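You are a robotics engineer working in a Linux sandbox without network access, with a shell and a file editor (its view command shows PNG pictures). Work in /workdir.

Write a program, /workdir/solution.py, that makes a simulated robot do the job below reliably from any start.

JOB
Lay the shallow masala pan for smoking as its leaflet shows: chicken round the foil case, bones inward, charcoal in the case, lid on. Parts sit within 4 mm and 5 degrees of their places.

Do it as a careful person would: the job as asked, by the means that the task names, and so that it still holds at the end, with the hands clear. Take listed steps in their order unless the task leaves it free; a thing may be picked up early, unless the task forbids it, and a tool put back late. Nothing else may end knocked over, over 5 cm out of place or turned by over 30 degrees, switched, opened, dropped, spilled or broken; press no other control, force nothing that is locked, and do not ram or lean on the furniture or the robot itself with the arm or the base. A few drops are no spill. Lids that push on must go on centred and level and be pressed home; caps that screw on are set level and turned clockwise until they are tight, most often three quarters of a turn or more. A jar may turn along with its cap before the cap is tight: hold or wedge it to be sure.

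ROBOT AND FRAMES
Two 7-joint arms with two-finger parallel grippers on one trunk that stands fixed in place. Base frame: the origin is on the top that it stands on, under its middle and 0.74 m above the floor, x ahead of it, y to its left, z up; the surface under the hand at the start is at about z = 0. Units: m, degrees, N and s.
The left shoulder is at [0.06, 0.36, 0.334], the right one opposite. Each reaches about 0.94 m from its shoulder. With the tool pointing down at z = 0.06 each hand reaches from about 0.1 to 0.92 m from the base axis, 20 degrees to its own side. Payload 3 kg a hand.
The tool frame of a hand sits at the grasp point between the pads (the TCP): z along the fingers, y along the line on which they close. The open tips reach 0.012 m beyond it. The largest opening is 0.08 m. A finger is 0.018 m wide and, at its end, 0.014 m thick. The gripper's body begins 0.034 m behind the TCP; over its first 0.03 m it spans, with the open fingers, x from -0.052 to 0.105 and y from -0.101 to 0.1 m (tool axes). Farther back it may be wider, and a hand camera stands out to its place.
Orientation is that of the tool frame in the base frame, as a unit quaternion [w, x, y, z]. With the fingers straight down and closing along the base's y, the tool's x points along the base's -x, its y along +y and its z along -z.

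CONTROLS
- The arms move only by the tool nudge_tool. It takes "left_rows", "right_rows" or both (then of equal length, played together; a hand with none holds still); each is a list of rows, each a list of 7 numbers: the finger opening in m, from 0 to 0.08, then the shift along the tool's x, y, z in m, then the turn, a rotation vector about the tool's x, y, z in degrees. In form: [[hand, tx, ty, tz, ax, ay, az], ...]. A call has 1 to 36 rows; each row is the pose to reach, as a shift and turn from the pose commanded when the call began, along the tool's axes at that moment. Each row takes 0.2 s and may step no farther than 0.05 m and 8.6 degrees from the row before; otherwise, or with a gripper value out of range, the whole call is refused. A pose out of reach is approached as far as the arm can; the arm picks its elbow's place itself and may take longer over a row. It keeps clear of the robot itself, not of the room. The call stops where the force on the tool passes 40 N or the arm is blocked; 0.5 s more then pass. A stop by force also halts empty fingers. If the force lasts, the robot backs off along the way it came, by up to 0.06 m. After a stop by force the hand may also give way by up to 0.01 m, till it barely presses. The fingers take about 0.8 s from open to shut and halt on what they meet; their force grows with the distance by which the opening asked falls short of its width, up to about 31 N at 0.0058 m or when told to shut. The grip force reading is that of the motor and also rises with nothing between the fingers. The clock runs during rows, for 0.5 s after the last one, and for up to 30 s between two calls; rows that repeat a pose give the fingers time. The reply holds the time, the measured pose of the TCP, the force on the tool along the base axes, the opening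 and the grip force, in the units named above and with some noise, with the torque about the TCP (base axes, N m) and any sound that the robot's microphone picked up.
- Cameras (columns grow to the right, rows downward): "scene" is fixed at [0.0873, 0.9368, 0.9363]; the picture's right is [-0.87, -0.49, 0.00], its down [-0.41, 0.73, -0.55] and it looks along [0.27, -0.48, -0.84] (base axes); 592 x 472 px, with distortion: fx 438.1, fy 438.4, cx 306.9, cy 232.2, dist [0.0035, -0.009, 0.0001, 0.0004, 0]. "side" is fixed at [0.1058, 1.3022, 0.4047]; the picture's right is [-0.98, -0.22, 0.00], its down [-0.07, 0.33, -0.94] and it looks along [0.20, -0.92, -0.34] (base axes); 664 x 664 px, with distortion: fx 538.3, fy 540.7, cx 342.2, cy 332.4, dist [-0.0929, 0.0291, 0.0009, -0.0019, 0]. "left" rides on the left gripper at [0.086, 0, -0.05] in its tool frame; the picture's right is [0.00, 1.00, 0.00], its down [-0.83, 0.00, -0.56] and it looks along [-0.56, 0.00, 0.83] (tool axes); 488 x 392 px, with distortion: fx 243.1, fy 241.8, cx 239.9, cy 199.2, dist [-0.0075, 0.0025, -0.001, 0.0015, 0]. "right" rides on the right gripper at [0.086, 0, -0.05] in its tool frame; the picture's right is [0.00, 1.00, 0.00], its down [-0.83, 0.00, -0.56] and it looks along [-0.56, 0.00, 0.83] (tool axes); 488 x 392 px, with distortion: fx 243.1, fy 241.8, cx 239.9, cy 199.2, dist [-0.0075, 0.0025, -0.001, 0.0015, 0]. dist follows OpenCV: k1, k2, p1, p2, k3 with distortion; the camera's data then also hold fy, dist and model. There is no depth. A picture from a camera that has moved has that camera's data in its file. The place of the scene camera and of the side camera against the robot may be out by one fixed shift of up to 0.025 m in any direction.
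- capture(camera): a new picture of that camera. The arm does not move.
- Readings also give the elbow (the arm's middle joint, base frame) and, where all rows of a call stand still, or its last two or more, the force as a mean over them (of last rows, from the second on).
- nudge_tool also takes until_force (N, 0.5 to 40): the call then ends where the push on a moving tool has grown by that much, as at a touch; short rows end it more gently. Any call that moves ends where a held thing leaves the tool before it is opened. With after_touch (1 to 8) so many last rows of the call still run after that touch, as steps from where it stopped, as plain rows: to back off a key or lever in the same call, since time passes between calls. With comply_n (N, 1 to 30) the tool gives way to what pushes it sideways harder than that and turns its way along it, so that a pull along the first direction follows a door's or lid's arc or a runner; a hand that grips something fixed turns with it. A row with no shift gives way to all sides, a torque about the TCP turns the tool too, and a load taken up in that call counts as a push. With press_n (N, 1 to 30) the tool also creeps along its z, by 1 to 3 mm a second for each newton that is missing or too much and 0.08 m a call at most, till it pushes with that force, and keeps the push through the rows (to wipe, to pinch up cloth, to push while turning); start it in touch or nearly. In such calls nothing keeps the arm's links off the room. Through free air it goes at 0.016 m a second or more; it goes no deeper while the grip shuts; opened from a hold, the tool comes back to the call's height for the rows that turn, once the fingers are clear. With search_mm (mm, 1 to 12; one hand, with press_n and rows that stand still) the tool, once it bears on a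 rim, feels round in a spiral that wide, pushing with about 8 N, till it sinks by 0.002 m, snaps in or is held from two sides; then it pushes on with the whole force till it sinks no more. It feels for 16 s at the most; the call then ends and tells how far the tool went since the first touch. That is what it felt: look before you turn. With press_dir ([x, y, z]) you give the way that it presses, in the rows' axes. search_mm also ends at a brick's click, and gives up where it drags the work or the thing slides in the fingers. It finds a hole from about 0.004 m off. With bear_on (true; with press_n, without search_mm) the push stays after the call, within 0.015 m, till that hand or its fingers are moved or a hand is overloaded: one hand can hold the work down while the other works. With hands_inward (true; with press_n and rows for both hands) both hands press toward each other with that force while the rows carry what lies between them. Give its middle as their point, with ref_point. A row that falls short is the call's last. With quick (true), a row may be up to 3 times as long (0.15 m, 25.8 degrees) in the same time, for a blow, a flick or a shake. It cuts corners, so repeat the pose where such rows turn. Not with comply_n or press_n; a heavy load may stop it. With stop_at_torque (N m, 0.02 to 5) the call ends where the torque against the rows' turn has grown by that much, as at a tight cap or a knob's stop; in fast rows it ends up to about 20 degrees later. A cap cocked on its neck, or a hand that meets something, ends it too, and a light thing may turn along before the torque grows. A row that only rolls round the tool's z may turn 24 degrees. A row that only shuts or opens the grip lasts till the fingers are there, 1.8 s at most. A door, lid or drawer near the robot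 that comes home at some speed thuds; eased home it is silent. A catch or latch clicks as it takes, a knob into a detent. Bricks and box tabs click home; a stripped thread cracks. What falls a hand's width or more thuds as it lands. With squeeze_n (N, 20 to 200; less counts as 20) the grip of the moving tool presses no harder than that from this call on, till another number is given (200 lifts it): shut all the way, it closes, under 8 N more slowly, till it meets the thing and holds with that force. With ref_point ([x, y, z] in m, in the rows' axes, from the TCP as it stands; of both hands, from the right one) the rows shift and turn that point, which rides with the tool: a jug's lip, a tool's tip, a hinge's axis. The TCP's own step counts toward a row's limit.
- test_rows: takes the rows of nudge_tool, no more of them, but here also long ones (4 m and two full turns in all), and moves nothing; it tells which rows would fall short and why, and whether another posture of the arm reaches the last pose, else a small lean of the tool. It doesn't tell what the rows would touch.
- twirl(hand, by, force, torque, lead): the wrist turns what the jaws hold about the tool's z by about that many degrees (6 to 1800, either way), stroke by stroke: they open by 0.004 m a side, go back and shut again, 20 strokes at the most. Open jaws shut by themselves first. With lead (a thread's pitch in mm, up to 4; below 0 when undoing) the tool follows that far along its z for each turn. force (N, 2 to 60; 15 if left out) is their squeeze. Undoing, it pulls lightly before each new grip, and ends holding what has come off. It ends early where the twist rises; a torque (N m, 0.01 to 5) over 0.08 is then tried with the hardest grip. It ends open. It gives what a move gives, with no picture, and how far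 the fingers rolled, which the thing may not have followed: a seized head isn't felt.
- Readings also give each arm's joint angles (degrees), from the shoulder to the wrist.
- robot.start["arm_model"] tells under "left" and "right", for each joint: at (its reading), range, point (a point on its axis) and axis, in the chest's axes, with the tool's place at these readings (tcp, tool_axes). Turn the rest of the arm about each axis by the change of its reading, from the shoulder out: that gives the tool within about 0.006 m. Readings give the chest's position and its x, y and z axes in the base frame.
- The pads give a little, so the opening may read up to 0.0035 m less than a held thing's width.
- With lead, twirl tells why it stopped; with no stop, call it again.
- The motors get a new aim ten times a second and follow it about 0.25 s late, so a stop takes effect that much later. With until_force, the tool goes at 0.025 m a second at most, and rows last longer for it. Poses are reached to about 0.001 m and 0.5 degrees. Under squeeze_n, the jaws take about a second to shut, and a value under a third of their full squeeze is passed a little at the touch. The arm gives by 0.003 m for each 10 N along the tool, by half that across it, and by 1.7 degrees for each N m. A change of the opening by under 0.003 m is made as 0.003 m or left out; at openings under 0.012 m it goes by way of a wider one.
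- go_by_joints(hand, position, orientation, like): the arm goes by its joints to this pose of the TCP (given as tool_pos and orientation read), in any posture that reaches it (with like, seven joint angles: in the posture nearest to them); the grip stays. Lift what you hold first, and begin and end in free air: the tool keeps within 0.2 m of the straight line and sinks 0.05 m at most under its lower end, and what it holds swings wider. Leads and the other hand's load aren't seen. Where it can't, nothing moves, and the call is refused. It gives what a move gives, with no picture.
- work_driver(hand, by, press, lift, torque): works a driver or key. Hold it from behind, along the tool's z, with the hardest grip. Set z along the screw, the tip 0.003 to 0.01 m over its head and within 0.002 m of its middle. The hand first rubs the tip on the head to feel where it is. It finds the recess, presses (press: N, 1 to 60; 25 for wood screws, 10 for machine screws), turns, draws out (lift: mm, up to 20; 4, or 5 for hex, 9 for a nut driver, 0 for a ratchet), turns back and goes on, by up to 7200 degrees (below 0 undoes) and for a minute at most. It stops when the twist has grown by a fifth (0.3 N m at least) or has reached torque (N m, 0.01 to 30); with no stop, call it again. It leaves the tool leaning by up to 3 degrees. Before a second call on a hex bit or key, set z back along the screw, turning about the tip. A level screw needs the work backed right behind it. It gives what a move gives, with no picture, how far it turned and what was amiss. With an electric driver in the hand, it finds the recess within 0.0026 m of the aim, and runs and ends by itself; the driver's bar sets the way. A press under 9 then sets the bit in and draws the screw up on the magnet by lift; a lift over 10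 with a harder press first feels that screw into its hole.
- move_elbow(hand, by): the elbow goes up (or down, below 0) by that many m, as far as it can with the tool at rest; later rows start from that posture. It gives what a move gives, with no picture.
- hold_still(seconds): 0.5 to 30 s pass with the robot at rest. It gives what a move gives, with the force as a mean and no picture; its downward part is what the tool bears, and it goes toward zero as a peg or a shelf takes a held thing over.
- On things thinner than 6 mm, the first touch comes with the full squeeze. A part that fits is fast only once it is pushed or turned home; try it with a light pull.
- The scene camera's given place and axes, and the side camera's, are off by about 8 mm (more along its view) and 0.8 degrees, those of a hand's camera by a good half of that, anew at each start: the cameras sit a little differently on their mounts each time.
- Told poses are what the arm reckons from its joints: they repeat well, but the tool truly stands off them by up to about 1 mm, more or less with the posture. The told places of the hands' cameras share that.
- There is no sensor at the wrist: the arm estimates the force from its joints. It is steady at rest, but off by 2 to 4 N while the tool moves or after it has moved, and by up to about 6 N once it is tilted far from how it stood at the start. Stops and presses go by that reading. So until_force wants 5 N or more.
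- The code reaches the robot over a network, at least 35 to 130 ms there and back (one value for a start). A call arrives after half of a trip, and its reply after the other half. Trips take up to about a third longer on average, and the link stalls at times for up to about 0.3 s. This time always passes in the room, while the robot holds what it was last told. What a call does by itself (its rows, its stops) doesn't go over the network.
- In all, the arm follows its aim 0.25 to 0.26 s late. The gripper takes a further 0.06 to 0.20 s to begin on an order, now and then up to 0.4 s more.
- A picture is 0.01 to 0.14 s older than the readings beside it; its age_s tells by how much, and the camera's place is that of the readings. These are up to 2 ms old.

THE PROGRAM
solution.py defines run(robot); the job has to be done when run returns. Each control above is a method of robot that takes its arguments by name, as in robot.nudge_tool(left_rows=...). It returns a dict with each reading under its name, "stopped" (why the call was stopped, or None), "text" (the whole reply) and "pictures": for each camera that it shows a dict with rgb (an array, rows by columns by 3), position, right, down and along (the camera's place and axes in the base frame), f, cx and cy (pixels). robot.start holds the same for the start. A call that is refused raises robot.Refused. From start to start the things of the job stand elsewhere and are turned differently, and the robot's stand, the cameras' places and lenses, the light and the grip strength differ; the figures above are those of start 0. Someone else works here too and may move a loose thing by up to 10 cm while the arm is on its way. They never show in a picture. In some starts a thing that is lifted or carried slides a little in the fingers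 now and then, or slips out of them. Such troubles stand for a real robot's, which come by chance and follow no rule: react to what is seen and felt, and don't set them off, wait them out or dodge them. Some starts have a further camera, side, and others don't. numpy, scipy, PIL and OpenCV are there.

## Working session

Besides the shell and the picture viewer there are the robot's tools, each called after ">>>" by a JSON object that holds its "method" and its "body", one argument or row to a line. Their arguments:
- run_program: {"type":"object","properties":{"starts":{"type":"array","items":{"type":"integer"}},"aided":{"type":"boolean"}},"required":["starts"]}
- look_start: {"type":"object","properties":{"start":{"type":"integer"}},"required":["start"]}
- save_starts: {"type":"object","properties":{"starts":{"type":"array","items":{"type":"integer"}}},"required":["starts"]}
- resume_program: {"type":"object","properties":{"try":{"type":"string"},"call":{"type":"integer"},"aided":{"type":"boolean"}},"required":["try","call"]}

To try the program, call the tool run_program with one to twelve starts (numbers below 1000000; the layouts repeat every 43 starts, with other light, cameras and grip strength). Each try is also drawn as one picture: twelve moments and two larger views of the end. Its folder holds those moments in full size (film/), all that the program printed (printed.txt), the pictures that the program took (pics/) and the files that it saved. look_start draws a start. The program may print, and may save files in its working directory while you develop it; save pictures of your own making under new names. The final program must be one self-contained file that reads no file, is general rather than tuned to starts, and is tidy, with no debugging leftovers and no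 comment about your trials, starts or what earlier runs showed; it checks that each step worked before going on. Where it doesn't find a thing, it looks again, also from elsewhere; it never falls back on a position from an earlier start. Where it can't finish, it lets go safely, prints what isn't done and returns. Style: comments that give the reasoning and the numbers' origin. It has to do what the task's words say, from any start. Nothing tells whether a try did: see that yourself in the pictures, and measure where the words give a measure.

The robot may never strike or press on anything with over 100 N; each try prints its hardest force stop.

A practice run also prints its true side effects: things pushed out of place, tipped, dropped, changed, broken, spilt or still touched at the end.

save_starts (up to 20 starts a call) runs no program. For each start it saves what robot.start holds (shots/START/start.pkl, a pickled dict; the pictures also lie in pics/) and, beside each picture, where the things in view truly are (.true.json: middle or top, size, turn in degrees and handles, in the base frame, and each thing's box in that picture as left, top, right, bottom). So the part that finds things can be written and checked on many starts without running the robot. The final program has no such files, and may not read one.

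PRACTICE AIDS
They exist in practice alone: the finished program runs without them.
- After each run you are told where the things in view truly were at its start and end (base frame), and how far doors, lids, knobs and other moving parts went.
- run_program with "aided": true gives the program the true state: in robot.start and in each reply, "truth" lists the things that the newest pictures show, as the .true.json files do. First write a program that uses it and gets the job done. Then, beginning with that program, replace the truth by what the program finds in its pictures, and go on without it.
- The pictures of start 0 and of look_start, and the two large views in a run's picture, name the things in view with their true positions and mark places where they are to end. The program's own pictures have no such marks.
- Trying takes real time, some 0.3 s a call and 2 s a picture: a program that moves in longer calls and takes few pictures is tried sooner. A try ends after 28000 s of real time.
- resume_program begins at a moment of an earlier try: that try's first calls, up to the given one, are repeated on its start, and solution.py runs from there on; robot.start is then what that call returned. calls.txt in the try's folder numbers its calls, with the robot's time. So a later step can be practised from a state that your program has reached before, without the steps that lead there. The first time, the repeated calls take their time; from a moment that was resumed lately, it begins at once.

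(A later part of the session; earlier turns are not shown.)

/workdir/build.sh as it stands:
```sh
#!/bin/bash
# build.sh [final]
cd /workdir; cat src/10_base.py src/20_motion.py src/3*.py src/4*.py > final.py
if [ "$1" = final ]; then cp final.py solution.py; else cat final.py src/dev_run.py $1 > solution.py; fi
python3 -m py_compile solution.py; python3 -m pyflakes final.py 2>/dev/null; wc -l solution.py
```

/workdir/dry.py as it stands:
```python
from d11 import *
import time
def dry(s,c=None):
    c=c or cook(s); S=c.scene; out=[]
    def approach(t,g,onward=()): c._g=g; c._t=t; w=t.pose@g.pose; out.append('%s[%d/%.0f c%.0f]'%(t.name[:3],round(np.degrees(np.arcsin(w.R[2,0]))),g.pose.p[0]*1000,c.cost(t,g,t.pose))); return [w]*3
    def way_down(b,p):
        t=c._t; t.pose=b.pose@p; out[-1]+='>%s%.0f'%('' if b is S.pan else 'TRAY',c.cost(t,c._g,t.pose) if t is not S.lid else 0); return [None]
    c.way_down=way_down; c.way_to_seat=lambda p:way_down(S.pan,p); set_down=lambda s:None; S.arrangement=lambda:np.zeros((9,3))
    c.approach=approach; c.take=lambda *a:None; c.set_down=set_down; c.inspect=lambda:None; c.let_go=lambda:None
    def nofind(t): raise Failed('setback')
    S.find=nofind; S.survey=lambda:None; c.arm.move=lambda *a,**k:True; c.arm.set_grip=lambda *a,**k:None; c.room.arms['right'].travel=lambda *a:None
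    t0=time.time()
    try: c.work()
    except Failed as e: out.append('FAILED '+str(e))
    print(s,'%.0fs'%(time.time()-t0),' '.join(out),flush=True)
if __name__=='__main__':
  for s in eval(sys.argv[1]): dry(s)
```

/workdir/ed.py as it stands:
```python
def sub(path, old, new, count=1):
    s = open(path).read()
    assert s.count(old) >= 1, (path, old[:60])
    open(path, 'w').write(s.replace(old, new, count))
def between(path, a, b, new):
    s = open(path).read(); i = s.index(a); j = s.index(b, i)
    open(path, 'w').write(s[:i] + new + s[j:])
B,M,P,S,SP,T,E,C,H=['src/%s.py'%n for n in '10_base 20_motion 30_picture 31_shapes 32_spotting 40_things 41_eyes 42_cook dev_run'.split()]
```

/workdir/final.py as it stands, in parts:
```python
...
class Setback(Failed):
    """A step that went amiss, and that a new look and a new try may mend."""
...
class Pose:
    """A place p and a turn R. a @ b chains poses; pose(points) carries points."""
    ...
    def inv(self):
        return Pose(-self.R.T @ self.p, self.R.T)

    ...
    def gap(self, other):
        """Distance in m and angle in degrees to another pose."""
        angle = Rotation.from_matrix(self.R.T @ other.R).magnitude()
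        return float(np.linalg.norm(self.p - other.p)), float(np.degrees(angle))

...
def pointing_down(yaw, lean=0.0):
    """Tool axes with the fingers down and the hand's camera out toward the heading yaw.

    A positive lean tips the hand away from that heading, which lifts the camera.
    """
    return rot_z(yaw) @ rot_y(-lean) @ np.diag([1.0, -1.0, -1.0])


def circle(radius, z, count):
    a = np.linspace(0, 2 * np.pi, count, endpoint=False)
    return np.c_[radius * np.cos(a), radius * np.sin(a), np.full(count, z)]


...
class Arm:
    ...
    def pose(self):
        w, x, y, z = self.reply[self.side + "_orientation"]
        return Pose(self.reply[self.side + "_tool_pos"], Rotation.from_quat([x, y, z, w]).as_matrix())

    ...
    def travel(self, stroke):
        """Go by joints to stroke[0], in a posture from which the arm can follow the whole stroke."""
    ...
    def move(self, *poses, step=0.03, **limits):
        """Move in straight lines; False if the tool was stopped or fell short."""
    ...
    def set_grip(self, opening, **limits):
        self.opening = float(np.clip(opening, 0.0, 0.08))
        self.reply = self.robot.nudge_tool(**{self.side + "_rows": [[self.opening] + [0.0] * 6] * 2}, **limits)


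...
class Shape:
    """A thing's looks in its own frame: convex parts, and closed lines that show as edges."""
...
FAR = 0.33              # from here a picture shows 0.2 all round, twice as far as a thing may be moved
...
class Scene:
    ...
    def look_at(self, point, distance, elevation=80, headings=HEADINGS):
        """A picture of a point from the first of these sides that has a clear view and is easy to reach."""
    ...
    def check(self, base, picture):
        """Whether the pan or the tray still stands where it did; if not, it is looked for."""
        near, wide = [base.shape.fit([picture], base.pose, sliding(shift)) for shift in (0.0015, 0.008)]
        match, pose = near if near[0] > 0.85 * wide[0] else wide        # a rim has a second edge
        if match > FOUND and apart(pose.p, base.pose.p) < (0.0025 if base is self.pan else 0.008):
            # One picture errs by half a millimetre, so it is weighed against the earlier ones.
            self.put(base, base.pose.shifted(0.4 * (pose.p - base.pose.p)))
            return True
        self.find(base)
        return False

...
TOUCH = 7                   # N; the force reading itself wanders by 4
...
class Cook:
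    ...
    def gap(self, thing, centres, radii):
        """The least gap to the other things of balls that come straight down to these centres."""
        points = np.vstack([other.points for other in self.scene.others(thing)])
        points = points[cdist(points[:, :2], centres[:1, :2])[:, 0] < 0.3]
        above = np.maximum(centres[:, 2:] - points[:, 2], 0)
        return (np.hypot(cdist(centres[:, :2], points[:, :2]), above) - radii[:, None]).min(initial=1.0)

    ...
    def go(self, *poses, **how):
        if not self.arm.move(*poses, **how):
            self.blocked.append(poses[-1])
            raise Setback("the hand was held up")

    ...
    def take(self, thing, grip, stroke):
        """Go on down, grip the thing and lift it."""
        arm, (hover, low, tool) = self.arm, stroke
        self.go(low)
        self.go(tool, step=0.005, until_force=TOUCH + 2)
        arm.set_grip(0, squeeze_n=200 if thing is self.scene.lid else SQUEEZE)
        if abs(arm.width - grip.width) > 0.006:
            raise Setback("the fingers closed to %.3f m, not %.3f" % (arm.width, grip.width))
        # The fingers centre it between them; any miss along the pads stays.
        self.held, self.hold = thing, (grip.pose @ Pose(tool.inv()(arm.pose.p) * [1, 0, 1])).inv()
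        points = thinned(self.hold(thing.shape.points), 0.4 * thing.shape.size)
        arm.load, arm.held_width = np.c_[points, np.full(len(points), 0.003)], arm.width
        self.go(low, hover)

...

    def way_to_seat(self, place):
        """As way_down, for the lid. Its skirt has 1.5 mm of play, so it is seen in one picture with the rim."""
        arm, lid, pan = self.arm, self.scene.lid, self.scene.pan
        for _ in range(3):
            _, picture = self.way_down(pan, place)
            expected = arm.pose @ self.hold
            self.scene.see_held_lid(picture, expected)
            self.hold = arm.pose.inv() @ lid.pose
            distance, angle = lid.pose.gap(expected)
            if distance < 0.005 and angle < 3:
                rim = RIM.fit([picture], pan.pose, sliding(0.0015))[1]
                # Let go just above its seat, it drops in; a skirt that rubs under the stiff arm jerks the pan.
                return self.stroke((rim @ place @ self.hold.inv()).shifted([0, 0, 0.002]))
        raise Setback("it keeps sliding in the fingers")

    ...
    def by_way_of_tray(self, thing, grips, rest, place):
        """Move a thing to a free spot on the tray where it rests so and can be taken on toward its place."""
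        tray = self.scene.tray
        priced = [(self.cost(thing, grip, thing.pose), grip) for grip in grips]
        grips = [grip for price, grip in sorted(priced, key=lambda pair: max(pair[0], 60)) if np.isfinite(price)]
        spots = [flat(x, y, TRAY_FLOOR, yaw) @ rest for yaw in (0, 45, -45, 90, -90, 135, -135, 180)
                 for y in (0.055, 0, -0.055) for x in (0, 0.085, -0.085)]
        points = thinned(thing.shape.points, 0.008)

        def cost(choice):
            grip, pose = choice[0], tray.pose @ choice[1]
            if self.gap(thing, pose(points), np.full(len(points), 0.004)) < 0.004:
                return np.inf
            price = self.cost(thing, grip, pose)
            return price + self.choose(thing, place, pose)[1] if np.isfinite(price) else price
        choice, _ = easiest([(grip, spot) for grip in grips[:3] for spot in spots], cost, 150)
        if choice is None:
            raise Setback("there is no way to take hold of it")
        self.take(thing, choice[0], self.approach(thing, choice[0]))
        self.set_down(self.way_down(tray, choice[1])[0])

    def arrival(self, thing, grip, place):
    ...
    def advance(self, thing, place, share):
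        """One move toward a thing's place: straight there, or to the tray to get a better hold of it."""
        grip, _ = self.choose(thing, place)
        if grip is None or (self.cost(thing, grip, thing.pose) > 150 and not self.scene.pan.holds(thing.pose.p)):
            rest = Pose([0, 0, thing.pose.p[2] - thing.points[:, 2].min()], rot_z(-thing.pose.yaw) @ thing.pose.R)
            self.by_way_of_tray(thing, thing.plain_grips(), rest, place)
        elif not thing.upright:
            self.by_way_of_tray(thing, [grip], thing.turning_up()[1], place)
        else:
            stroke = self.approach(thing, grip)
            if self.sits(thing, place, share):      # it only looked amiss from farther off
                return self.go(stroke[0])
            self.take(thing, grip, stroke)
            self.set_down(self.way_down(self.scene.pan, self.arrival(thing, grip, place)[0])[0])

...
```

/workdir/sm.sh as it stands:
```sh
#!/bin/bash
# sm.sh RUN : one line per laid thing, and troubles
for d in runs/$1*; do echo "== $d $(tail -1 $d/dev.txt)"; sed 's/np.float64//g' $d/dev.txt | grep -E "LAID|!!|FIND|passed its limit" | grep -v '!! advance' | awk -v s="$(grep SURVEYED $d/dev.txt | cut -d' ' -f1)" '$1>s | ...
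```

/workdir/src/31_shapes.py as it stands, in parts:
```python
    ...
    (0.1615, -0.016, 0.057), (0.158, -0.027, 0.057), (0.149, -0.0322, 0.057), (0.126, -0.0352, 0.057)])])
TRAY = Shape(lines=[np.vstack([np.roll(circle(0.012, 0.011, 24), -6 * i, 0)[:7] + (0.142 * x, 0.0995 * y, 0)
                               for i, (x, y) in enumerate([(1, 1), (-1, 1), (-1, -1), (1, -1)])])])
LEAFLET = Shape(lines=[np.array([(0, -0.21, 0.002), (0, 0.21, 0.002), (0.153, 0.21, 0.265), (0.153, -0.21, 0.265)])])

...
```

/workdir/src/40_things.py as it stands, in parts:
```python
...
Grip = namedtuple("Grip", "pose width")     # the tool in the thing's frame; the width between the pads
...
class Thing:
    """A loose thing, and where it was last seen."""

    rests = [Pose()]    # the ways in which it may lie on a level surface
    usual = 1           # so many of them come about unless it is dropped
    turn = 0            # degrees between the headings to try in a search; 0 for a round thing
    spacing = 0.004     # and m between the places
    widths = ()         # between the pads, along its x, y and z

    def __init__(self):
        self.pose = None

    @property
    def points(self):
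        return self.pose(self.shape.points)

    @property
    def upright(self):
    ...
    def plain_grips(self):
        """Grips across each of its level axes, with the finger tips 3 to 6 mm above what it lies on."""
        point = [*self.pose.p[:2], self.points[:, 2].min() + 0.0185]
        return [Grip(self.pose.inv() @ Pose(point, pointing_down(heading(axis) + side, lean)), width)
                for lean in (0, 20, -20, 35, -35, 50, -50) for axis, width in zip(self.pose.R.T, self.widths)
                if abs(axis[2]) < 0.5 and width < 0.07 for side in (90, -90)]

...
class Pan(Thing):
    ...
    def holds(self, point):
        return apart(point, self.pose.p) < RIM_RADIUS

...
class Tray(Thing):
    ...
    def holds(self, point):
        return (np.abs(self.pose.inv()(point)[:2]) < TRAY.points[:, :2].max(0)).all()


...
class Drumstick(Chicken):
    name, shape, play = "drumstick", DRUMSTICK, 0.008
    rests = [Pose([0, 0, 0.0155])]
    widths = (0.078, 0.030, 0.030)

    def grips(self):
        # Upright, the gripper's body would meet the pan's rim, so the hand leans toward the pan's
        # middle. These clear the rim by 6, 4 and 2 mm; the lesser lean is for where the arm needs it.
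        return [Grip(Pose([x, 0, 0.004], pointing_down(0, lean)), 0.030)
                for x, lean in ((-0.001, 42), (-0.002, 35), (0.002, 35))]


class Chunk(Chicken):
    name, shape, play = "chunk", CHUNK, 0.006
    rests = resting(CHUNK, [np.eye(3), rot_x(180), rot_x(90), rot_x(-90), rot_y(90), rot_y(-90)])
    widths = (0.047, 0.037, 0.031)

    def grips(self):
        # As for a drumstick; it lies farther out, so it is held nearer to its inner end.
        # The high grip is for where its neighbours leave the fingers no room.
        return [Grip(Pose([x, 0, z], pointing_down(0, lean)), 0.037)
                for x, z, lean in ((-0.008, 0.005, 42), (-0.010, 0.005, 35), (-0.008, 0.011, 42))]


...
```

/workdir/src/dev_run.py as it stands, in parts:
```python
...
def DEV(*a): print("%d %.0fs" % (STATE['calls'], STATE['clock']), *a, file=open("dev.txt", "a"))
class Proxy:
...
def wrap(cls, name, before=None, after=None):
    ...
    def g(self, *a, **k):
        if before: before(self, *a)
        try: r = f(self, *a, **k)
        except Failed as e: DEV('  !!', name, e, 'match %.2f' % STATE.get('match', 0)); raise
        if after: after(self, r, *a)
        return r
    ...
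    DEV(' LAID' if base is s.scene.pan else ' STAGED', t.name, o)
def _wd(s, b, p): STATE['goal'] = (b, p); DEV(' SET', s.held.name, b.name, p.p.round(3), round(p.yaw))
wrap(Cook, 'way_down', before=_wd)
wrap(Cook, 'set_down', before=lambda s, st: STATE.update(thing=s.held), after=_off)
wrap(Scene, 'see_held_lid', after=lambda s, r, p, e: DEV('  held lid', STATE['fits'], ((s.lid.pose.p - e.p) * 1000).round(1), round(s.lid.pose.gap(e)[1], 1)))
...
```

```bash
cd /workdir && python3 - <<'EOF'
from ed import *
between(S, "TRAY = Shape(", "LEAFLET =", '''TRAY = Shape(lines=[np.vstack([np.roll(circle(radius, 0.004, 24), -6 * i, 0)[:7] + (0.143 * x, 0.1005 * y, 0)
                               for i, (x, y) in enumerate([(1, 1), (-1, 1), (-1, -1), (1, -1)])])
                    for radius in (0.012, 0.0068)])     # outside and inside its low wall
''')
between(T, "    widths = (0.078, 0.030, 0.030)", "class Chunk", '''    widths, bulk = (0.078, 0.033, 0.031), (0.016, 0, 0)

    def grips(self):
        # Upright, the gripper's body would meet the pan's rim, so the hand leans toward the pan's
        # middle; these clear the rim by 5, 4 and 2 mm. The pads reach below the meat's widest line,
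        # the tips 2 mm above what it lies on: gripped higher, the wet taper squeezes out.
        return [Grip(Pose([x, 0, 0.0018], pointing_down(0, lean)), 0.030)
                for x, lean in ((0.002, 42), (-0.001, 35), (0.002, 35))]


''')
sub(T, '''    widths = ()         # between the pads, along its x, y and z
''', '''    widths = ()         # between the pads, along its x, y and z
    bulk = (0, 0, 0)    # where it is thickest
''')
sub(T, "point = [*self.pose.p[:2], self.points", "point = [*self.pose(self.bulk)[:2], self.points")
sub(C, '''        self.go(tool, step=0.005, until_force=TOUCH + 2)
        arm.set_grip(0,''', '''        arm.move(tool, step=0.005, until_force=TOUCH + 2)
        if arm.pose.gap(tool)[0] > 0.002:
            self.blocked.append(tool)
            raise Setback("the hand was held up")
        arm.set_grip(0,''')
between(C, "    def way_down(", "    def way_to_seat", '''    def way_down(self, place):
        """Bring the held thing over its place, as the pan now stands; returns the stroke and the picture."""
        pan = self.scene.pan
        for _ in range(3):
            stroke, before = self.stroke(pan.pose @ place @ self.hold.inv()), pan.pose
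            self.arm.travel(stroke)
            picture = self.scene.picture()
            if self.scene.check(pan, picture):
                return [pan.pose @ before.inv() @ pose for pose in stroke], picture
        raise Setback("the pan doesn't show where it should")

''')
sub(C, "self.way_down(pan, place)", "self.way_down(place)")
sub(C, "self.way_down(self.scene.pan, self.arrival", "self.way_down(self.arrival")
sub(C, '''        self.set_down(self.way_down(tray, choice[1])[0])
''', '''        stroke = self.stroke(tray.pose @ choice[1] @ self.hold.inv())
        self.arm.travel(stroke)
        self.set_down(stroke)
''')
sub(C, '''        tray = self.scene.tray
        priced''', '''        tray = self.scene.tray
        self.scene.check(tray, self.scene.look_at(tray.pose.p, FAR))
        priced''')
sub(C, "for y in (0.055, 0, -0.055) for x in (0, 0.085, -0.085)]", "for y in (0.06, 0, -0.06) for x in (0, 0.09, -0.09)]")
sub(E, "(0.0025 if base is self.pan else 0.008)", "(0.0025 if base is self.pan else 0.004)")
sub(H, '''def _wd(s, b, p): STATE['goal'] = (b, p); DEV(' SET', s.held.name, b.name, p.p.round(3), round(p.yaw))''',
 '''def _wd(s, p): STATE['goal'] = (s.scene.pan, p); DEV(' SET', s.held.name, p.p.round(3), round(p.yaw))''')
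sub(H, '''wrap(Cook, 'set_down', before=lambda s, st: STATE.update(thing=s.held), after=_off)''',
'''def _sd(s, st):
    STATE['thing'] = s.held
    if not s.scene.pan.holds(st[-1].p): STATE['goal'] = (s.scene.tray, s.scene.tray.pose.inv() @ st[-1] @ s.hold)
wrap(Cook, 'set_down', before=_sd, after=_off)''')
sub('dry.py', "    c.way_down=way_down; c.way_to_seat=lambda p:way_down(S.pan,p); set_down=lambda s:None;", '''    c.way_down=lambda p:way_down(S.pan,p); c.way_to_seat=c.way_down; S.check=S.look_at=c.arm.travel=lambda *a:None
    def set_down(s):
        if s: way_down(S.tray,S.tray.pose.inv()@s[-1]@c.hold)
    pass;''')
sub('dry.py', "c._g=g; c._t=t;", "c._g=g; c._t=t; c.hold=g.pose.inv();")
EOF
./build.sh; python3 dry.py "[5,8,29]"
```

```text
1617 solution.pyTraceback (most recent call last):
  File "/workdir/dry.py", line 20, in <module>
    for s in eval(sys.argv[1]): dry(s)
                                ~~~^^^
  File "/workdir/dry.py", line 16, in dry
    try: c.work()
         ~~~~~~^^
  File "src/42_cook.py", line 325, in work
    self.cover()
    ~~~~~~~~~~^^
  File "src/42_cook.py", line 307, in cover
    self.lay(scene.lid, LID_SEAT)
    ~~~~~~~~^^^^^^^^^^^^^^^^^^^^^
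  File "src/42_cook.py", line 270, in lay
    self.move_lid(place) if thing is self.scene.lid else self.advance(thing, place, share)
    ~~~~~~~~~~~~~^^^^^^^
  File "src/42_cook.py", line 255, in move_lid
    self.set_down(self.way_to_seat(choice[1]))
    ~~~~~~~~~~~~~^^^^^^^^^^^^^^^^^^^^^^^^^^^^^
  File "/workdir/dry.py", line 10, in set_down
    if s: way_down(S.tray,S.tray.pose.inv()@s[-1]@c.hold)
                          ~~~~~~~~~~~~~~~~~^~~~~~
  File "src/10_base.py", line 51, in __matmul__
    return Pose(self(other.p), self.R @ other.R)
                     ^^^^^^^
AttributeError: 'NoneType' object has no attribute 'p'
```

>>> {"method": "run_program", "body": {
  "starts": [48,49,50,51,52,53],
  "aided": true
}}

```text
start 48: the program ran to its end; ended at 905 s after 758 calls; force stops 0; side effects: none; picture: runs/043_start48/film.png
truly, at the start (base frame, m): shallow masala pan middle [0.324, 0.451, 0.038], turned 3.0 degrees; marinated drumstick middle [0.231, 0.828, 0.019], turned -12.0 degrees; marinated drumstick middle [0.221, 0.761, 0.019], turned -12.0 degrees; marinated thigh chunk middle [0.21, 0.693, 0.02], turned -12.0 degrees; marinated drumstick middle [0.328, 0.814, 0.019], turned -8.0 degrees; marinated drumstick middle [0.318, 0.746, 0.019], turned -8.0 degrees; marinated thigh chunk middle [0.307, 0.679, 0.02], turned -8.0 degrees; marinated drumstick middle [0.425, 0.799, 0.019], turned -4.0 degrees; marinated drumstick middle [0.415, 0.732, 0.019], turned -4.0 degrees; marinated thigh chunk middle [0.404, 0.665, 0.02], turned -4.0 degrees; pleated foil case middle [0.596, 0.245, 0.015], turned 0.0 degrees; charcoal chunk middle [0.56, 0.363, 0.012], turned 146.0 degrees; domed pan lid middle [0.317, 0.155,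 0.029], turned -90.0 degrees; green tikka cube middle [0.446, -0.055, 0.026], turned -83.0 degrees; green tikka cube middle [0.446, -0.125, 0.026], turned -97.0 degrees; orange tikka cube middle [0.379, -0.055, 0.026], turned -97.0 degrees
truly, at the end (base frame, m): shallow masala pan middle [0.324, 0.451, 0.038], turned 3.0 degrees; marinated drumstick middle [0.398, 0.468, 0.023], turned 13.0 degrees; marinated drumstick middle [0.37, 0.51, 0.023], turned 56.0 degrees; marinated thigh chunk middle [0.319, 0.534, 0.024], turned 94.0 degrees; marinated drumstick middle [0.273, 0.505, 0.023], turned 132.0 degrees; marinated drumstick middle [0.249, 0.463, 0.023], turned 178.0 degrees; marinated thigh chunk middle [0.254, 0.406, 0.024], turned -147.0 degrees; marinated drumstick middle [0.302, 0.381, 0.023], turned -107.0 degrees; marinated drumstick middle [0.352, 0.382, 0.023], turned -67.0 degrees; marinated thigh chunk middle [0.398, 0.415, 0.024], turned -25.0 degrees; pleated foil case middle [0.325, 0.452, 0.023], turned 0.0 degrees; charcoal chunk middle [0.323, 0.452, 0.028], turned 3.0 degrees; domed pan lid middle [0.324, 0.451, 0.096], turned -32.0 degrees; steel chicken tray middle [0.316, 0.745, 0.006], turned -98.0 degrees; smoking leaflet middle [0.634, 0.648, 0.133], turned -91.0 degrees; three-armed handle middle [0.337, -0.66, 0.016], turned -90.0 degrees
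truly, parts that move: light switch rocker turns from -7 (shut) to 7 (open) degrees: 7 at the start, 7 to 7 on the way, 7 at the end
foil case: it is not where it was
drumstick: the hand was held up
drumstick: there is no way to take hold of it
drumstick: there is no way to take hold of it
drumstick: there is no way to take hold of it
drumstick: there is no way to take hold of it
charcoal: the left arm finds no way to [0.324 0.45  0.052]
charcoal: there is no way to take hold of it
charcoal: there is no way to take hold of it
charcoal: there is no way to take hold of it

start 49: the program ran to its end; ended at 806 s after 606 calls; force stops 0; side effects: none; picture: runs/043_start49/film.png
truly, at the start (base frame, m): shallow masala pan middle [0.312, 0.502, 0.038], turned 5.0 degrees; marinated drumstick middle [0.243, 0.866, 0.019], turned 1.0 degrees; marinated drumstick middle [0.249, 0.798, 0.019], turned 1.0 degrees; marinated thigh chunk middle [0.254, 0.73, 0.02], turned 1.0 degrees; marinated drumstick middle [0.341, 0.874, 0.019], turned 5.0 degrees; marinated drumstick middle [0.346, 0.806, 0.019], turned 5.0 degrees; marinated thigh chunk middle [0.351, 0.738, 0.02], turned 5.0 degrees; marinated drumstick middle [0.439, 0.882, 0.019], turned 9.0 degrees; marinated drumstick middle [0.444, 0.815, 0.019], turned 9.0 degrees; marinated thigh chunk middle [0.449, 0.747, 0.02], turned 9.0 degrees; pleated foil case middle [0.676, 0.266, 0.015], turned 11.0 degrees; charcoal chunk middle [0.499, 0.149, 0.012], turned 53.0 degrees; domed pan lid middle [0.263, 0.184, 0.029], turned 92.0 degrees; green tikka cube middle [0.446, -0.005, 0.026], turned -83.0 degrees; green tikka cube middle [0.446, -0.075, 0.026], turned -97.0 degrees; green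 tikka cube middle [0.446, -0.145, 0.026], turned -90.0 degrees
truly, at the end (base frame, m): shallow masala pan middle [0.312, 0.502, 0.038], turned 5.0 degrees; marinated drumstick middle [0.384, 0.521, 0.023], turned 16.0 degrees; marinated drumstick middle [0.355, 0.564, 0.023], turned 55.0 degrees; marinated thigh chunk middle [0.305, 0.585, 0.024], turned 96.0 degrees; marinated drumstick middle [0.26, 0.556, 0.023], turned 134.0 degrees; marinated drumstick middle [0.236, 0.509, 0.023], turned 175.0 degrees; marinated thigh chunk middle [0.243, 0.455, 0.024], turned -145.0 degrees; marinated drumstick middle [0.293, 0.429, 0.023], turned -106.0 degrees; marinated drumstick middle [0.343, 0.435, 0.023], turned -65.0 degrees; marinated thigh chunk middle [0.387, 0.468, 0.024], turned -25.0 degrees; pleated foil case middle [0.313, 0.503, 0.023], turned 113.0 degrees; charcoal chunk middle [0.313, 0.5, 0.028], turned -86.0 degrees; domed pan lid middle [0.312, 0.501, 0.096], turned 163.0 degrees; steel chicken tray middle [0.345, 0.805, 0.006], turned -85.0 degrees; smoking leaflet middle [0.624, 0.713, 0.133], turned -91.0 degrees; chilli cup middle [0.245, -0.79, 0.021], turned -90.0 degrees
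truly, parts that move: light switch rocker turns from -7 (shut) to 7 (open) degrees: 7 at the start, 7 to 7 on the way, 7 at the end
foil case: the hand was held up

start 50: the program ran to its end; ended at 681 s after 553 calls; force stops 0; side effects: none; picture: runs/043_start50/film.png
truly, at the start (base frame, m): shallow masala pan middle [0.327, 0.454, 0.038], turned -178.0 degrees; marinated drumstick middle [0.263, 0.826, 0.019], turned -6.0 degrees; marinated drumstick middle [0.261, 0.758, 0.019], turned -6.0 degrees; marinated thigh chunk middle [0.258, 0.69, 0.02], turned -6.0 degrees; marinated drumstick middle [0.361, 0.823, 0.019], turned -2.0 degrees; marinated drumstick middle [0.359, 0.755, 0.019], turned -2.0 degrees; marinated thigh chunk middle [0.356, 0.687, 0.02], turned -2.0 degrees; marinated drumstick middle [0.459, 0.82, 0.019], turned 2.0 degrees; marinated drumstick middle [0.457, 0.752, 0.019], turned 2.0 degrees; marinated thigh chunk middle [0.454, 0.684, 0.02], turned 2.0 degrees; pleated foil case middle [0.572, 0.289, 0.015], turned 28.0 degrees; charcoal chunk middle [0.572, 0.167, 0.012], turned 146.0 degrees; domed pan lid middle [0.319, 0.156, 0.029], turned -81.0 degrees; green tikka cube middle [0.446, -0.055, 0.026], turned -83.0 degrees; orange tikka cube middle [0.378, -0.055, 0.026], turned -97.0 degrees; green tikka cube middle [0.446, -0.125, 0.026], turned -97.0 degrees
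truly, at the end (base frame, m): shallow masala pan middle [0.327, 0.454, 0.038], turned -178.0 degrees; marinated drumstick middle [0.402, 0.47, 0.023], turned 12.0 degrees; marinated drumstick middle [0.375, 0.512, 0.023], turned 53.0 degrees; marinated thigh chunk middle [0.325, 0.538, 0.024], turned 92.0 degrees; marinated drumstick middle [0.278, 0.511, 0.023], turned 132.0 degrees; marinated drumstick middle [0.253, 0.466, 0.023], turned 172.0 degrees; marinated thigh chunk middle [0.256, 0.411, 0.024], turned -149.0 degrees; marinated drumstick middle [0.304, 0.384, 0.023], turned -107.0 degrees; marinated drumstick middle [0.354, 0.384, 0.023], turned -68.0 degrees; marinated thigh chunk middle [0.4, 0.415, 0.024], turned -28.0 degrees; pleated foil case middle [0.326, 0.455, 0.023], turned 28.0 degrees; charcoal chunk middle [0.327, 0.455, 0.028], turned 2.0 degrees; domed pan lid middle [0.326, 0.454, 0.096], turned -23.0 degrees; steel chicken tray middle [0.358, 0.753, 0.006], turned -92.0 degrees; smoking leaflet middle [0.63, 0.631, 0.133], turned -90.0 degrees; three-armed handle middle [0.337, -0.66, 0.016], turned -90.0 degrees
charcoal: the left arm finds no way to [0.328 0.452 0.051]

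start 51: the program ran to its end; ended at 525 s after 389 calls; force stops 0; side effects: none; picture: runs/043_start51/film.png
truly, at the start (base frame, m): shallow masala pan middle [0.331, 0.459, 0.038], turned 0.0 degrees; marinated drumstick middle [0.151, 0.816, 0.019], turned -9.0 degrees; marinated drumstick middle [0.146, 0.748, 0.019], turned -9.0 degrees; marinated thigh chunk middle [0.139, 0.681, 0.02], turned -9.0 degrees; marinated drumstick middle [0.249, 0.808, 0.019], turned -5.0 degrees; marinated drumstick middle [0.243, 0.74, 0.019], turned -5.0 degrees; marinated thigh chunk middle [0.237, 0.673, 0.02], turned -5.0 degrees; marinated drumstick middle [0.347, 0.8, 0.019], turned -1.0 degrees; marinated drumstick middle [0.341, 0.732, 0.019], turned -1.0 degrees; marinated thigh chunk middle [0.335, 0.665, 0.02], turned -1.0 degrees; pleated foil case middle [0.572, 0.275, 0.015], turned -121.0 degrees; charcoal chunk middle [0.455, 0.275, 0.012], turned -96.0 degrees; domed pan lid middle [0.293, 0.155, 0.029], turned -178.0 degrees; green tikka cube middle [0.446, -0.055, 0.026], turned -83.0 degrees; orange tikka cube middle [0.379, -0.055, 0.026], turned -97.0 degrees; green tikka cube middle [0.446, -0.125, 0.026], turned -97.0 degrees
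truly, at the end (base frame, m): shallow masala pan middle [0.331, 0.459, 0.038], turned 0.0 degrees; marinated drumstick middle [0.406, 0.471, 0.023], turned 10.0 degrees; marinated drumstick middle [0.38, 0.516, 0.023], turned 50.0 degrees; marinated thigh chunk middle [0.139, 0.681, 0.02], turned -9.0 degrees; marinated drumstick middle [0.285, 0.516, 0.023], turned 130.0 degrees; marinated drumstick middle [0.259, 0.471, 0.023], turned 170.0 degrees; marinated thigh chunk middle [0.237, 0.673, 0.02], turned -5.0 degrees; marinated drumstick middle [0.307, 0.389, 0.023], turned -110.0 degrees; marinated drumstick middle [0.356, 0.386, 0.023], turned -65.0 degrees; marinated thigh chunk middle [0.335, 0.665, 0.02], turned -1.0 degrees; pleated foil case middle [0.331, 0.457, 0.023], turned -128.0 degrees; charcoal chunk middle [0.455, 0.275, 0.012], turned -96.0 degrees; domed pan lid middle [0.293, 0.155, 0.029], turned -178.0 degrees; smoking leaflet middle [0.621, 0.619, 0.133], turned -88.0 degrees; steel chicken tray middle [0.242, 0.739, 0.006], turned -95.0 degrees; three-armed handle middle [0.337, -0.66, 0.016], turned -90.0 degrees
drumstick: there is no way to take hold of it
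drumstick: there is no way to take hold of it
drumstick: there is no way to take hold of it
drumstick: there is no way to take hold of it
drumstick: there is no way to take hold of it
drumstick: there is no way to take hold of it
drumstick: there is no way to take hold of it
drumstick: there is no way to take hold of it
drumstick: there is no way to take hold of it
Not done: the drumstick is not in its place

start 52: the program ran to its end; ended at 638 s after 511 calls; force stops 0; side effects: none; picture: runs/043_start52/film.png
truly, at the start (base frame, m): shallow masala pan middle [0.339, 0.457, 0.038], turned -1.0 degrees; marinated drumstick middle [0.226, 0.828, 0.019], turned -5.0 degrees; marinated drumstick middle [0.225, 0.76, 0.019], turned -5.0 degrees; marinated thigh chunk middle [0.223, 0.692, 0.02], turned -5.0 degrees; marinated drumstick middle [0.325, 0.826, 0.019], turned -1.0 degrees; marinated drumstick middle [0.323, 0.758, 0.019], turned -1.0 degrees; marinated thigh chunk middle [0.321, 0.69, 0.02], turned -1.0 degrees; marinated drumstick middle [0.422, 0.824, 0.019], turned 3.0 degrees; marinated drumstick middle [0.421, 0.756, 0.019], turned 3.0 degrees; marinated thigh chunk middle [0.419, 0.688, 0.02], turned 3.0 degrees; pleated foil case middle [0.562, 0.299, 0.015], turned -167.0 degrees; charcoal chunk middle [0.44, 0.261, 0.012], turned -152.0 degrees; domed pan lid middle [0.239, 0.162, 0.029], turned -99.0 degrees; smoking leaflet middle [0.622, 0.639, 0.133], turned -90.0 degrees; green tikka cube middle [0.446, -0.055, 0.026], turned -83.0 degrees; green tikka cube middle [0.446, -0.125, 0.026], turned -97.0 degrees
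truly, at the end (base frame, m): shallow masala pan middle [0.339, 0.457, 0.038], turned -1.0 degrees; marinated drumstick middle [0.414, 0.467, 0.023], turned 8.0 degrees; marinated drumstick middle [0.389, 0.514, 0.023], turned 48.0 degrees; marinated thigh chunk middle [0.339, 0.541, 0.024], turned 89.0 degrees; marinated drumstick middle [0.292, 0.516, 0.023], turned 129.0 degrees; marinated drumstick middle [0.264, 0.471, 0.023], turned 168.0 degrees; marinated thigh chunk middle [0.265, 0.417, 0.024], turned -152.0 degrees; marinated drumstick middle [0.312, 0.387, 0.023], turned -111.0 degrees; marinated drumstick middle [0.362, 0.387, 0.023], turned -71.0 degrees; marinated thigh chunk middle [0.41, 0.414, 0.024], turned -31.0 degrees; pleated foil case middle [0.337, 0.456, 0.023], turned -166.0 degrees; domed pan lid middle [0.339, 0.457, 0.096], turned -32.0 degrees; smoking leaflet middle [0.622, 0.639, 0.133], turned -90.0 degrees; steel chicken tray middle [0.321, 0.757, 0.006], turned -91.0 degrees; three-armed handle middle [0.337, -0.66, 0.016], turned -90.0 degrees; chilli cup middle [0.245, -0.84, 0.021], turned -90.0 degrees
truly, parts that move: light switch rocker turns from -7 (shut) to 7 (open) degrees: 7 at the start, 7 to 7 on the way, 7 at the end

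start 53: the program ran to its end; ended at 951 s after 746 calls; force stops 0; side effects: none; picture: runs/043_start53/film.png
truly, at the start (base frame, m): shallow masala pan middle [0.326, 0.458, 0.038], turned -2.0 degrees; marinated drumstick middle [0.24, 0.836, 0.019], turned -5.0 degrees; marinated drumstick middle [0.239, 0.768, 0.019], turned -5.0 degrees; marinated thigh chunk middle [0.237, 0.7, 0.02], turned -5.0 degrees; marinated drumstick middle [0.338, 0.834, 0.019], turned -1.0 degrees; marinated drumstick middle [0.337, 0.766, 0.019], turned -1.0 degrees; marinated thigh chunk middle [0.335, 0.698, 0.02], turned -1.0 degrees; marinated drumstick middle [0.436, 0.833, 0.019], turned 3.0 degrees; marinated drumstick middle [0.435, 0.765, 0.019], turned 3.0 degrees; marinated thigh chunk middle [0.433, 0.696, 0.02], turned 3.0 degrees; pleated foil case middle [0.591, 0.299, 0.015], turned 165.0 degrees; charcoal chunk middle [0.54, 0.135, 0.012], turned 133.0 degrees; domed pan lid middle [0.251, 0.156, 0.029], turned -82.0 degrees; green tikka cube middle [0.446, -0.055, 0.026], turned -83.0 degrees; green tikka cube middle [0.446, -0.125, 0.026], turned -97.0 degrees; orange tikka cube middle [0.379, -0.055, 0.026], turned -97.0 degrees
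truly, at the end (base frame, m): shallow masala pan middle [0.325, 0.458, 0.038], turned -2.0 degrees; marinated drumstick middle [0.401, 0.469, 0.023], turned 9.0 degrees; marinated drumstick middle [0.376, 0.516, 0.023], turned 51.0 degrees; marinated thigh chunk middle [0.329, 0.542, 0.024], turned 88.0 degrees; marinated drumstick middle [0.281, 0.519, 0.023], turned 132.0 degrees; marinated drumstick middle [0.25, 0.475, 0.023], turned 171.0 degrees; marinated thigh chunk middle [0.252, 0.419, 0.024], turned -153.0 degrees; marinated drumstick middle [0.298, 0.389, 0.023], turned -111.0 degrees; marinated drumstick middle [0.349, 0.387, 0.023], turned -69.0 degrees; marinated thigh chunk middle [0.397, 0.415, 0.024], turned -32.0 degrees; pleated foil case middle [0.328, 0.458, 0.023], turned -154.0 degrees; charcoal chunk middle [0.325, 0.462, 0.028], turned -1.0 degrees; domed pan lid middle [0.324, 0.458, 0.096], turned -15.0 degrees; smoking leaflet middle [0.628, 0.599, 0.133], turned -92.0 degrees; steel chicken tray middle [0.335, 0.765, 0.006], turned -91.0 degrees; three-armed handle middle [0.337, -0.66, 0.016], turned -90.0 degrees
truly, parts that move: light switch rocker turns from -7 (shut) to 7 (open) degrees: 7 at the start, 7 to 7 on the way, 7 at the end
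drumstick: there is no way to take hold of it
drumstick: there is no way to take hold of it
drumstick: there is no way to take hold of it
drumstick: there is no way to take hold of it
drumstick: there is no way to take hold of it
drumstick: there is no way to take hold of it
drumstick: there is no way to take hold of it
drumstick: the hand was held up
charcoal: the left arm finds no way to [0.326 0.457 0.051]
charcoal: the left arm finds no way to [0.329 0.453 0.051]
```

```bash
cd /workdir && ls runs/043_start49 | head -20; ./sm.sh 043
```

```text
calls.txt
dev.txt
film
film.png
log.pkl
pics
printed.txt
solution.py
== runs/043_start48 758 905s END real 1004 cpu 117
78 !! see it is not where it was match 0.57|78 !! approach it is not where it was match 0.57|79 FIND foil case|112 foil case s(-0.5 0.7 0.) T(2. 0.9 0 t0)|122 !! take the hand was held up match 1.20|123 FIND dr|123 FIND tray|189 dr s(0.9 0.2 -0.4) T(0.2 -0.1 0 t0)|217 dr s(-0.5 -0.2 -1.3) T(-2.1 -0.3 -1 t0)|245 dr s(-0.6 -0.7 0.4) T(-2.3 -0.6 0 t0)|274 dr s(0.8 -0.8 2.8) T(-0.9 -1.2 3 t0)|305 dr s(1. -2.4 4.9) T(0.2 -2.8 5 t0)|308 FIND dr|308 FIND pan|322 FIND dr|322 FIND pan|336 FIND dr|336 FIND pan|349 FIND dr|349 FIND pan|388 dr s(-0.3 -0.4 0.2) T(-2.2 -0.8 0 t0)|420 chunk s(0. 0.9 -1.1) T(-0.9 0.6 1 t0)|450 chunk s(0.5 0. -0.7) T(-0.8 -0.4 0 t0)|511 chunk s(-0. 2. 1.4) T(-1.7 1.5 2 t0)|622 !! way_down the left arm finds no way to [0.324 0.45  0.052] match 1.18|625 FIND charcoal|625 FIND pan|640 FIND charcoal|640 FIND pan|654 FIND charcoal|654 FIND pan|668 FIND charcoal|668 FIND pan|710 charcoal s(-1.3 0.3 -0.5) T(-0.9 1.1 0 t0)|751 lid s(-0.3 -0.2 -0.) T(0. 0. 0 t0)
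== runs/043_start49 606 805s END real 881 cpu 75
85 !! take the hand was held up match 1.15|88 FIND foil case|128 foil case s(-0.7 -0.9 -0.) T(-2.1 -0.8 0 t0)|155 dr s(0.2 -0.3 0.8) T(-1.2 -0.3 0 t0)|183 dr s(-0.7 -0.9 -0.) T(-0.7 -1.4 -1 t0)|212 dr s(-0.2 1.5 -0.) T(-1.2 0.3 -1 t0)|241 dr s(0.2 0.4 0.6) T(-0.2 0.3 0 t0)|272 dr s(-0.1 -0.4 0.3) T(0.7 -1.3 -1 t0)|299 dr s(-0.8 0.3 0.6) T(-1.9 -0.2 0 t0)|331 chunk s(-0.1 0.3 -0.4) T(-0.7 -0.3 1 t0)|359 chunk s(0. -0.2 0.2) T(-0.5 -1.1 0 t0)|386 chunk s(-0.8 1.3 -0.3) T(-1.7 0.9 0 t0)|482 charcoal s(-3.5 -1.1 -0.6) T(-4.1 -0.6 1 t7)|530 charcoal s(-0.8 -0.9 -0.) T(-1.1 -0.9 1 t7)|567 foil case s(0.6 0.5 0.) T(0.9 -1.1 0 t0)|599 lid s(-0.4 -0.2 0.) T(-0.9 -0.3 0 t0)
== runs/043_start50 553 681s END real 758 cpu 82
91 foil case s(-0.5 0.3 -0.) T(1. -0. 0 t0)|120 dr s(1. 1.1 0.2) T(1. 0.1 0 t0)|148 dr s(-0.4 0.2 0.7) T(-0.6 -0.3 0 t0)|176 dr s(-2.1 0.6 1.3) T(-2. -0.2 1 t0)|205 dr s(0.1 -0.6 1.2) T(-1.1 -1.3 1 t0)|235 dr s(-0.7 -0.9 0.6) T(-0.8 -1.6 0 t0)|261 dr s(-0.6 0.3 0.4) T(-0.7 -1.2 0 t0)|294 chunk s(0.4 -0.1 -0.5) T(0. -0.9 0 t0)|324 chunk s(-1.3 -0. -0.3) T(-1. -1.2 -1 t0)|353 chunk s(-1.2 1.7 -0.5) T(-1.2 -0.2 0 t0)|490 !! way_down the left arm finds no way to [0.328 0.452 0.051] match 1.20|493 FIND charcoal|493 FIND pan|545 lid s(-0.6 0.4 0.) T(-0.5 0.8 0 t0)
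== runs/043_start51 389 525s END real 597 cpu 93
90 foil case s(-0.8 -1.3 -0.) T(1. -1. 0 t0)|117 dr s(0.2 -0.8 -0.) T(0.2 -1.2 0 t0)|145 dr s(-2.1 -0.7 0.3) T(-2.5 -1.4 0 t0)|172 dr s(-0.4 1.1 0.6) T(-1.7 1.4 0 t0)|201 dr s(-0.6 -0.1 -0.6) T(-0.5 -0.9 0 t0)|232 dr s(-1.7 0.8 0.) T(-2.7 0.7 0 t0)|258 dr s(1.4 -1.2 5.2) T(1.4 -1.5 5 t0)|263 FIND dr|263 FIND pan|276 FIND dr|276 FIND pan|296 FIND dr|296 FIND pan|310 FIND dr|310 FIND pan|323 FIND dr|323 FIND pan|337 FIND dr|337 FIND pan|351 FIND dr|351 FIND pan|365 FIND dr|365 FIND pan|379 FIND dr|379 FIND pan|389 !! lay the dr is not in its place match 0.75
== runs/043_start52 511 638s END real 731 cpu 74
89 foil case s(-1. -0.4 0.) T(1. 0. 0 t0)|118 dr s(0.2 -1. -0.3) T(-0.1 -1.9 -1 t0)|146 dr s(-0. 0.1 0.) T(-0.3 -0.6 -0 t0)|174 dr s(0. 0.3 0.2) T(-1.6 -0.5 0 t0)|204 dr s(0.3 -0.3 -0.6) T(0.1 -0.3 -1 t0)|234 dr s(1.6 1.1 -0.6) T(0.6 0.6 -1 t0)|260 dr s(-0.3 -0.3 0.9) T(-2. -1. 0 t0)|289 chunk s(0.8 1.5 -1.5) T(0. 0.5 0 t0)|319 chunk s(0.5 0. -1.1) T(0.1 -0.9 -1 t0)|347 chunk s(0.4 0.6 0.) T(-1. -0.3 0 t0)|359 !! see it is not where it was match 0.50|359 FIND chunk|359 FIND pan|463 charcoal s(-0.2 -1.8 0.4) T(0. -1. 0 t0)|504 lid s(-0.3 0.2 -0.) T(0. 0. 0 t0)
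== runs/043_start53 746 951s END real 1018 cpu 113
95 foil case s(-1.7 -0.3 -0.) T(-0.7 -0.7 0 t0)|124 dr s(0.4 0. 0.4) T(-0. -0.5 1 t0)|152 dr s(-0.3 -2.5 3.8) T(-0.5 -2.9 4 t0)|156 FIND dr|156 FIND pan|170 FIND dr|170 FIND pan|184 FIND dr|184 FIND pan|198 FIND dr|198 FIND pan|212 FIND dr|212 FIND pan|226 FIND dr|226 FIND pan|240 FIND dr|240 FIND pan|277 dr s(-1. 1.2 1.2) T(-1.6 0.8 1 t0)|287 !! take the hand was held up match 1.08|288 FIND dr|288 FIND tray|331 dr s(0.9 1.2 2.2) T(0.9 1.7 3 t0)|361 dr s(1.5 -0.5 1.9) T(0.2 -1.2 3 t0)|389 dr s(-0.4 0.8 2.9) T(-0.8 0.9 3 t0)|418 chunk s(-0.1 -0.4 -1.2) T(0.1 -1.1 0 t0)|448 chunk s(-0.8 -0. -2.5) T(-1.7 -0.7 -1 t0)|475 chunk s(-0.2 1.4 -1.) T(-0.2 1.7 0 t0)|584 !! way_down the left arm finds no way to [0.326 0.457 0.051] match 1.17|587 FIND charcoal|587 FIND pan|627 !! approach the left arm finds no way to [0.329 0.453 0.051] match 1.16|627 FIND charcoal|627 FIND pan|706 charcoal s(-0.2 2.4 0.9) T(-0.1 4. 1 t0)|739 lid s(-1. 1. 0.) T(-0.4 0.9 0 t0)
```

```bash
cd /workdir && show(){ awk -v a=$2 -v b=$3 '$1>=a && $1<=b' runs/043_start$1/dev.txt | grep -v picture | sed -E 's/np.float64//g; s/\[[-0-9]+(, [-0-9]+){6}\]//; s/ +/ /g' | cut -c1-150; }; show 53 134 152; echo; show 51 242 258; echo; show 53 282 287; echo; show 48 118 122
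```

```text
134 212s nudge [0.3418, 0.8372, 0.0613] [1.1, 0.0, -0.9] 0.0439 
135 214s nudge [0.3416, 0.8371, 0.0219] [0.9, -0.7, -0.3] 0.0439 {'until_force': 9} 
136 216s nudge [0.3418, 0.837, 0.0221] [0.6, -1.3, 0.1] 0.0315 
137 217s nudge [0.341, 0.8365, 0.1218] [0.0, -0.2, -1.6] 0.0315 
137 217s SET drumstick [-0.049 0.058 0.024] 130
138 219s go_by [0.3842, 0.7508, 0.1278] [0.4, -0.5, -0.4] 0.0315 
139 220s go_by [0.3562, 0.6789, 0.126] [0.8, -0.2, -0.9] 0.0315 
140 222s go_by [0.3336, 0.5256, 0.1183] [0.8, 0.0, -0.9] 0.0315 
141 224s go_by [0.3097, 0.4806, 0.1261] [2.0, -0.9, -2.0] 0.0315 
142 224s nudge [0.3096, 0.4806, 0.1259] [1.9, -0.8, -2.1] 0.0315 
144 224s check pan True 1.70 [-0.2 -0.2 0. ] [0.3266 0.4583 0. ] yaw -2.0 tilt 0 ERR 0.6 0.3 yaw 0.0 (true z 0.0380 tilt 0)
145 226s nudge [0.2796, 0.5188, 0.0659] [2.6, -1.5, -1.0] 0.0315 
146 229s nudge [0.2785, 0.5205, 0.0341] [1.6, -0.7, -1.3] 0.0313 {'until_force': 9} 
147 230s nudge [0.2787, 0.5199, 0.0266] [1.5, -0.5, -1.6] 0.0313 {'until_force': 7} 
148 232s nudge [0.2787, 0.5199, 0.0266] [1.5, -0.6, -1.4] 0.0393 
149 233s nudge [0.2795, 0.5193, 0.0666] [1.9, -1.5, -1.7] 0.0393 
151 234s nudge [0.3096, 0.481, 0.1268] [0.8, -0.3, -2.7] 0.0393 
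152 234s see drumstick [0.75] [0.2821 0.5192 0.0235] yaw 131.8 tilt 0 ERR 0.1 0.2 yaw -0.2 (true z 0.0230 tilt 0)
152 234s LAID drumstick seen [-0.3 -2.5 0. ] [0. 0. 3.8] TRUE [-0.5 -2.9 -0.5] yaw 4 tilt 0

242 348s nudge [0.3434, 0.7326, 0.0608] [-0.8, -0.5, -0.8] 0.0437 
243 350s nudge [0.3436, 0.7335, 0.0212] [0.2, -1.9, -1.0] 0.0437 {'until_force': 9} 
244 352s nudge [0.3436, 0.7335, 0.0213] [0.3, -2.1, -0.8] 0.0307 
245 353s nudge [0.3436, 0.7327, 0.1213] [-0.1, -0.6, -0.8] 0.0307 
245 353s SET drumstick [ 0.026 -0.071 0.024] -70
246 355s go_by [0.3769, 0.5681, 0.1224] [-1.0, -0.3, -3.1] 0.0307 
247 356s go_by [0.3402, 0.4336, 0.1249] [-2.2, 0.7, -3.6] 0.0301 
248 357s nudge [0.3418, 0.4326, 0.126] [-2.6, 0.1, -4.3] 0.0301 
250 357s check pan True 1.95 [ 0.5 -0.5 0. ] [0.3318 0.4584 0. ] yaw 0.1 tilt 0 ERR 0.8 -0.6 yaw 0.1 (true z 0.0380 tilt 0)
251 359s nudge [0.3574, 0.388, 0.0652] [-2.3, -0.6, -3.6] 0.0301 
252 361s nudge [0.3588, 0.3865, 0.0338] [-1.1, -0.3, -3.6] 0.0301 {'until_force': 9} 
253 363s nudge [0.359, 0.3861, 0.0257] [-1.8, -0.1, -1.6] 0.0301 {'until_force': 7} 
254 364s nudge [0.359, 0.3861, 0.0257] [-1.4, -1.5, -2.3] 0.0381 
255 366s nudge [0.3579, 0.3878, 0.0651] [-1.0, -0.5, -4.1] 0.0381 
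257 367s nudge [0.3412, 0.4334, 0.1264] [-1.6, -0.7, -4.5] 0.0381 
258 367s see drumstick [0.91] [0.3571 0.3855 0.0235] yaw -64.8 tilt 0 ERR 1.1 -0.5 yaw 0.2 (true z 0.0230 tilt 0)
258 367s LAID drumstick seen [ 1.4 -1.2 0. ] [ 0. -0. 5.2] TRUE [ 1.4 -1.5 -0.5] yaw 5 tilt 0

283 388s see drumstick [1.14] [0.2393 0.7695 0.0195] yaw -5.1 tilt 0 ERR 0.3 1.5 yaw -0.1 (true z 0.0190 tilt 0)
284 390s nudge [0.237, 0.7705, 0.0617] [0.6, -0.9, -0.5] 0.0442 
285 390s see drumstick [1.08] [0.2397 0.7696 0.0195] yaw -5.0 tilt 0 ERR 0.7 1.6 yaw 0.0 (true z 0.0190 tilt 0)
286 391s nudge [0.237, 0.7703, 0.0617] [0.8, -1.0, -0.5] 0.0442 
287 394s nudge [0.237, 0.7707, 0.0219] [1.1, -1.9, 0.5] 0.0442 {'until_force': 9} 
287 394s !! take the hand was held up match 1.08
287 394s !! advance the hand was held up match 1.08

118 179s see drumstick [1.31] [0.231 0.8282 0.0195] yaw -12.3 tilt 0 ERR -0.0 0.2 yaw -0.3 (true z 0.0190 tilt 0)
119 180s nudge [0.228, 0.8291, 0.0606] [1.9, -2.4, 0.2] 0.0435 
120 180s see drumstick [1.2] [0.2315 0.8278 0.0195] yaw -12.5 tilt 0 ERR 0.5 -0.2 yaw -0.5 (true z 0.0190 tilt 0)
121 181s nudge [0.2294, 0.8293, 0.062] [1.3, -2.1, -0.7] 0.0435 
122 184s nudge [0.2286, 0.8286, 0.0214] [0.7, 0.1, -1.6] 0.0435 {'until_force': 9} 
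122 184s !! take the hand was held up match 1.20
122 184s !! advance the hand was held up match 1.20
```

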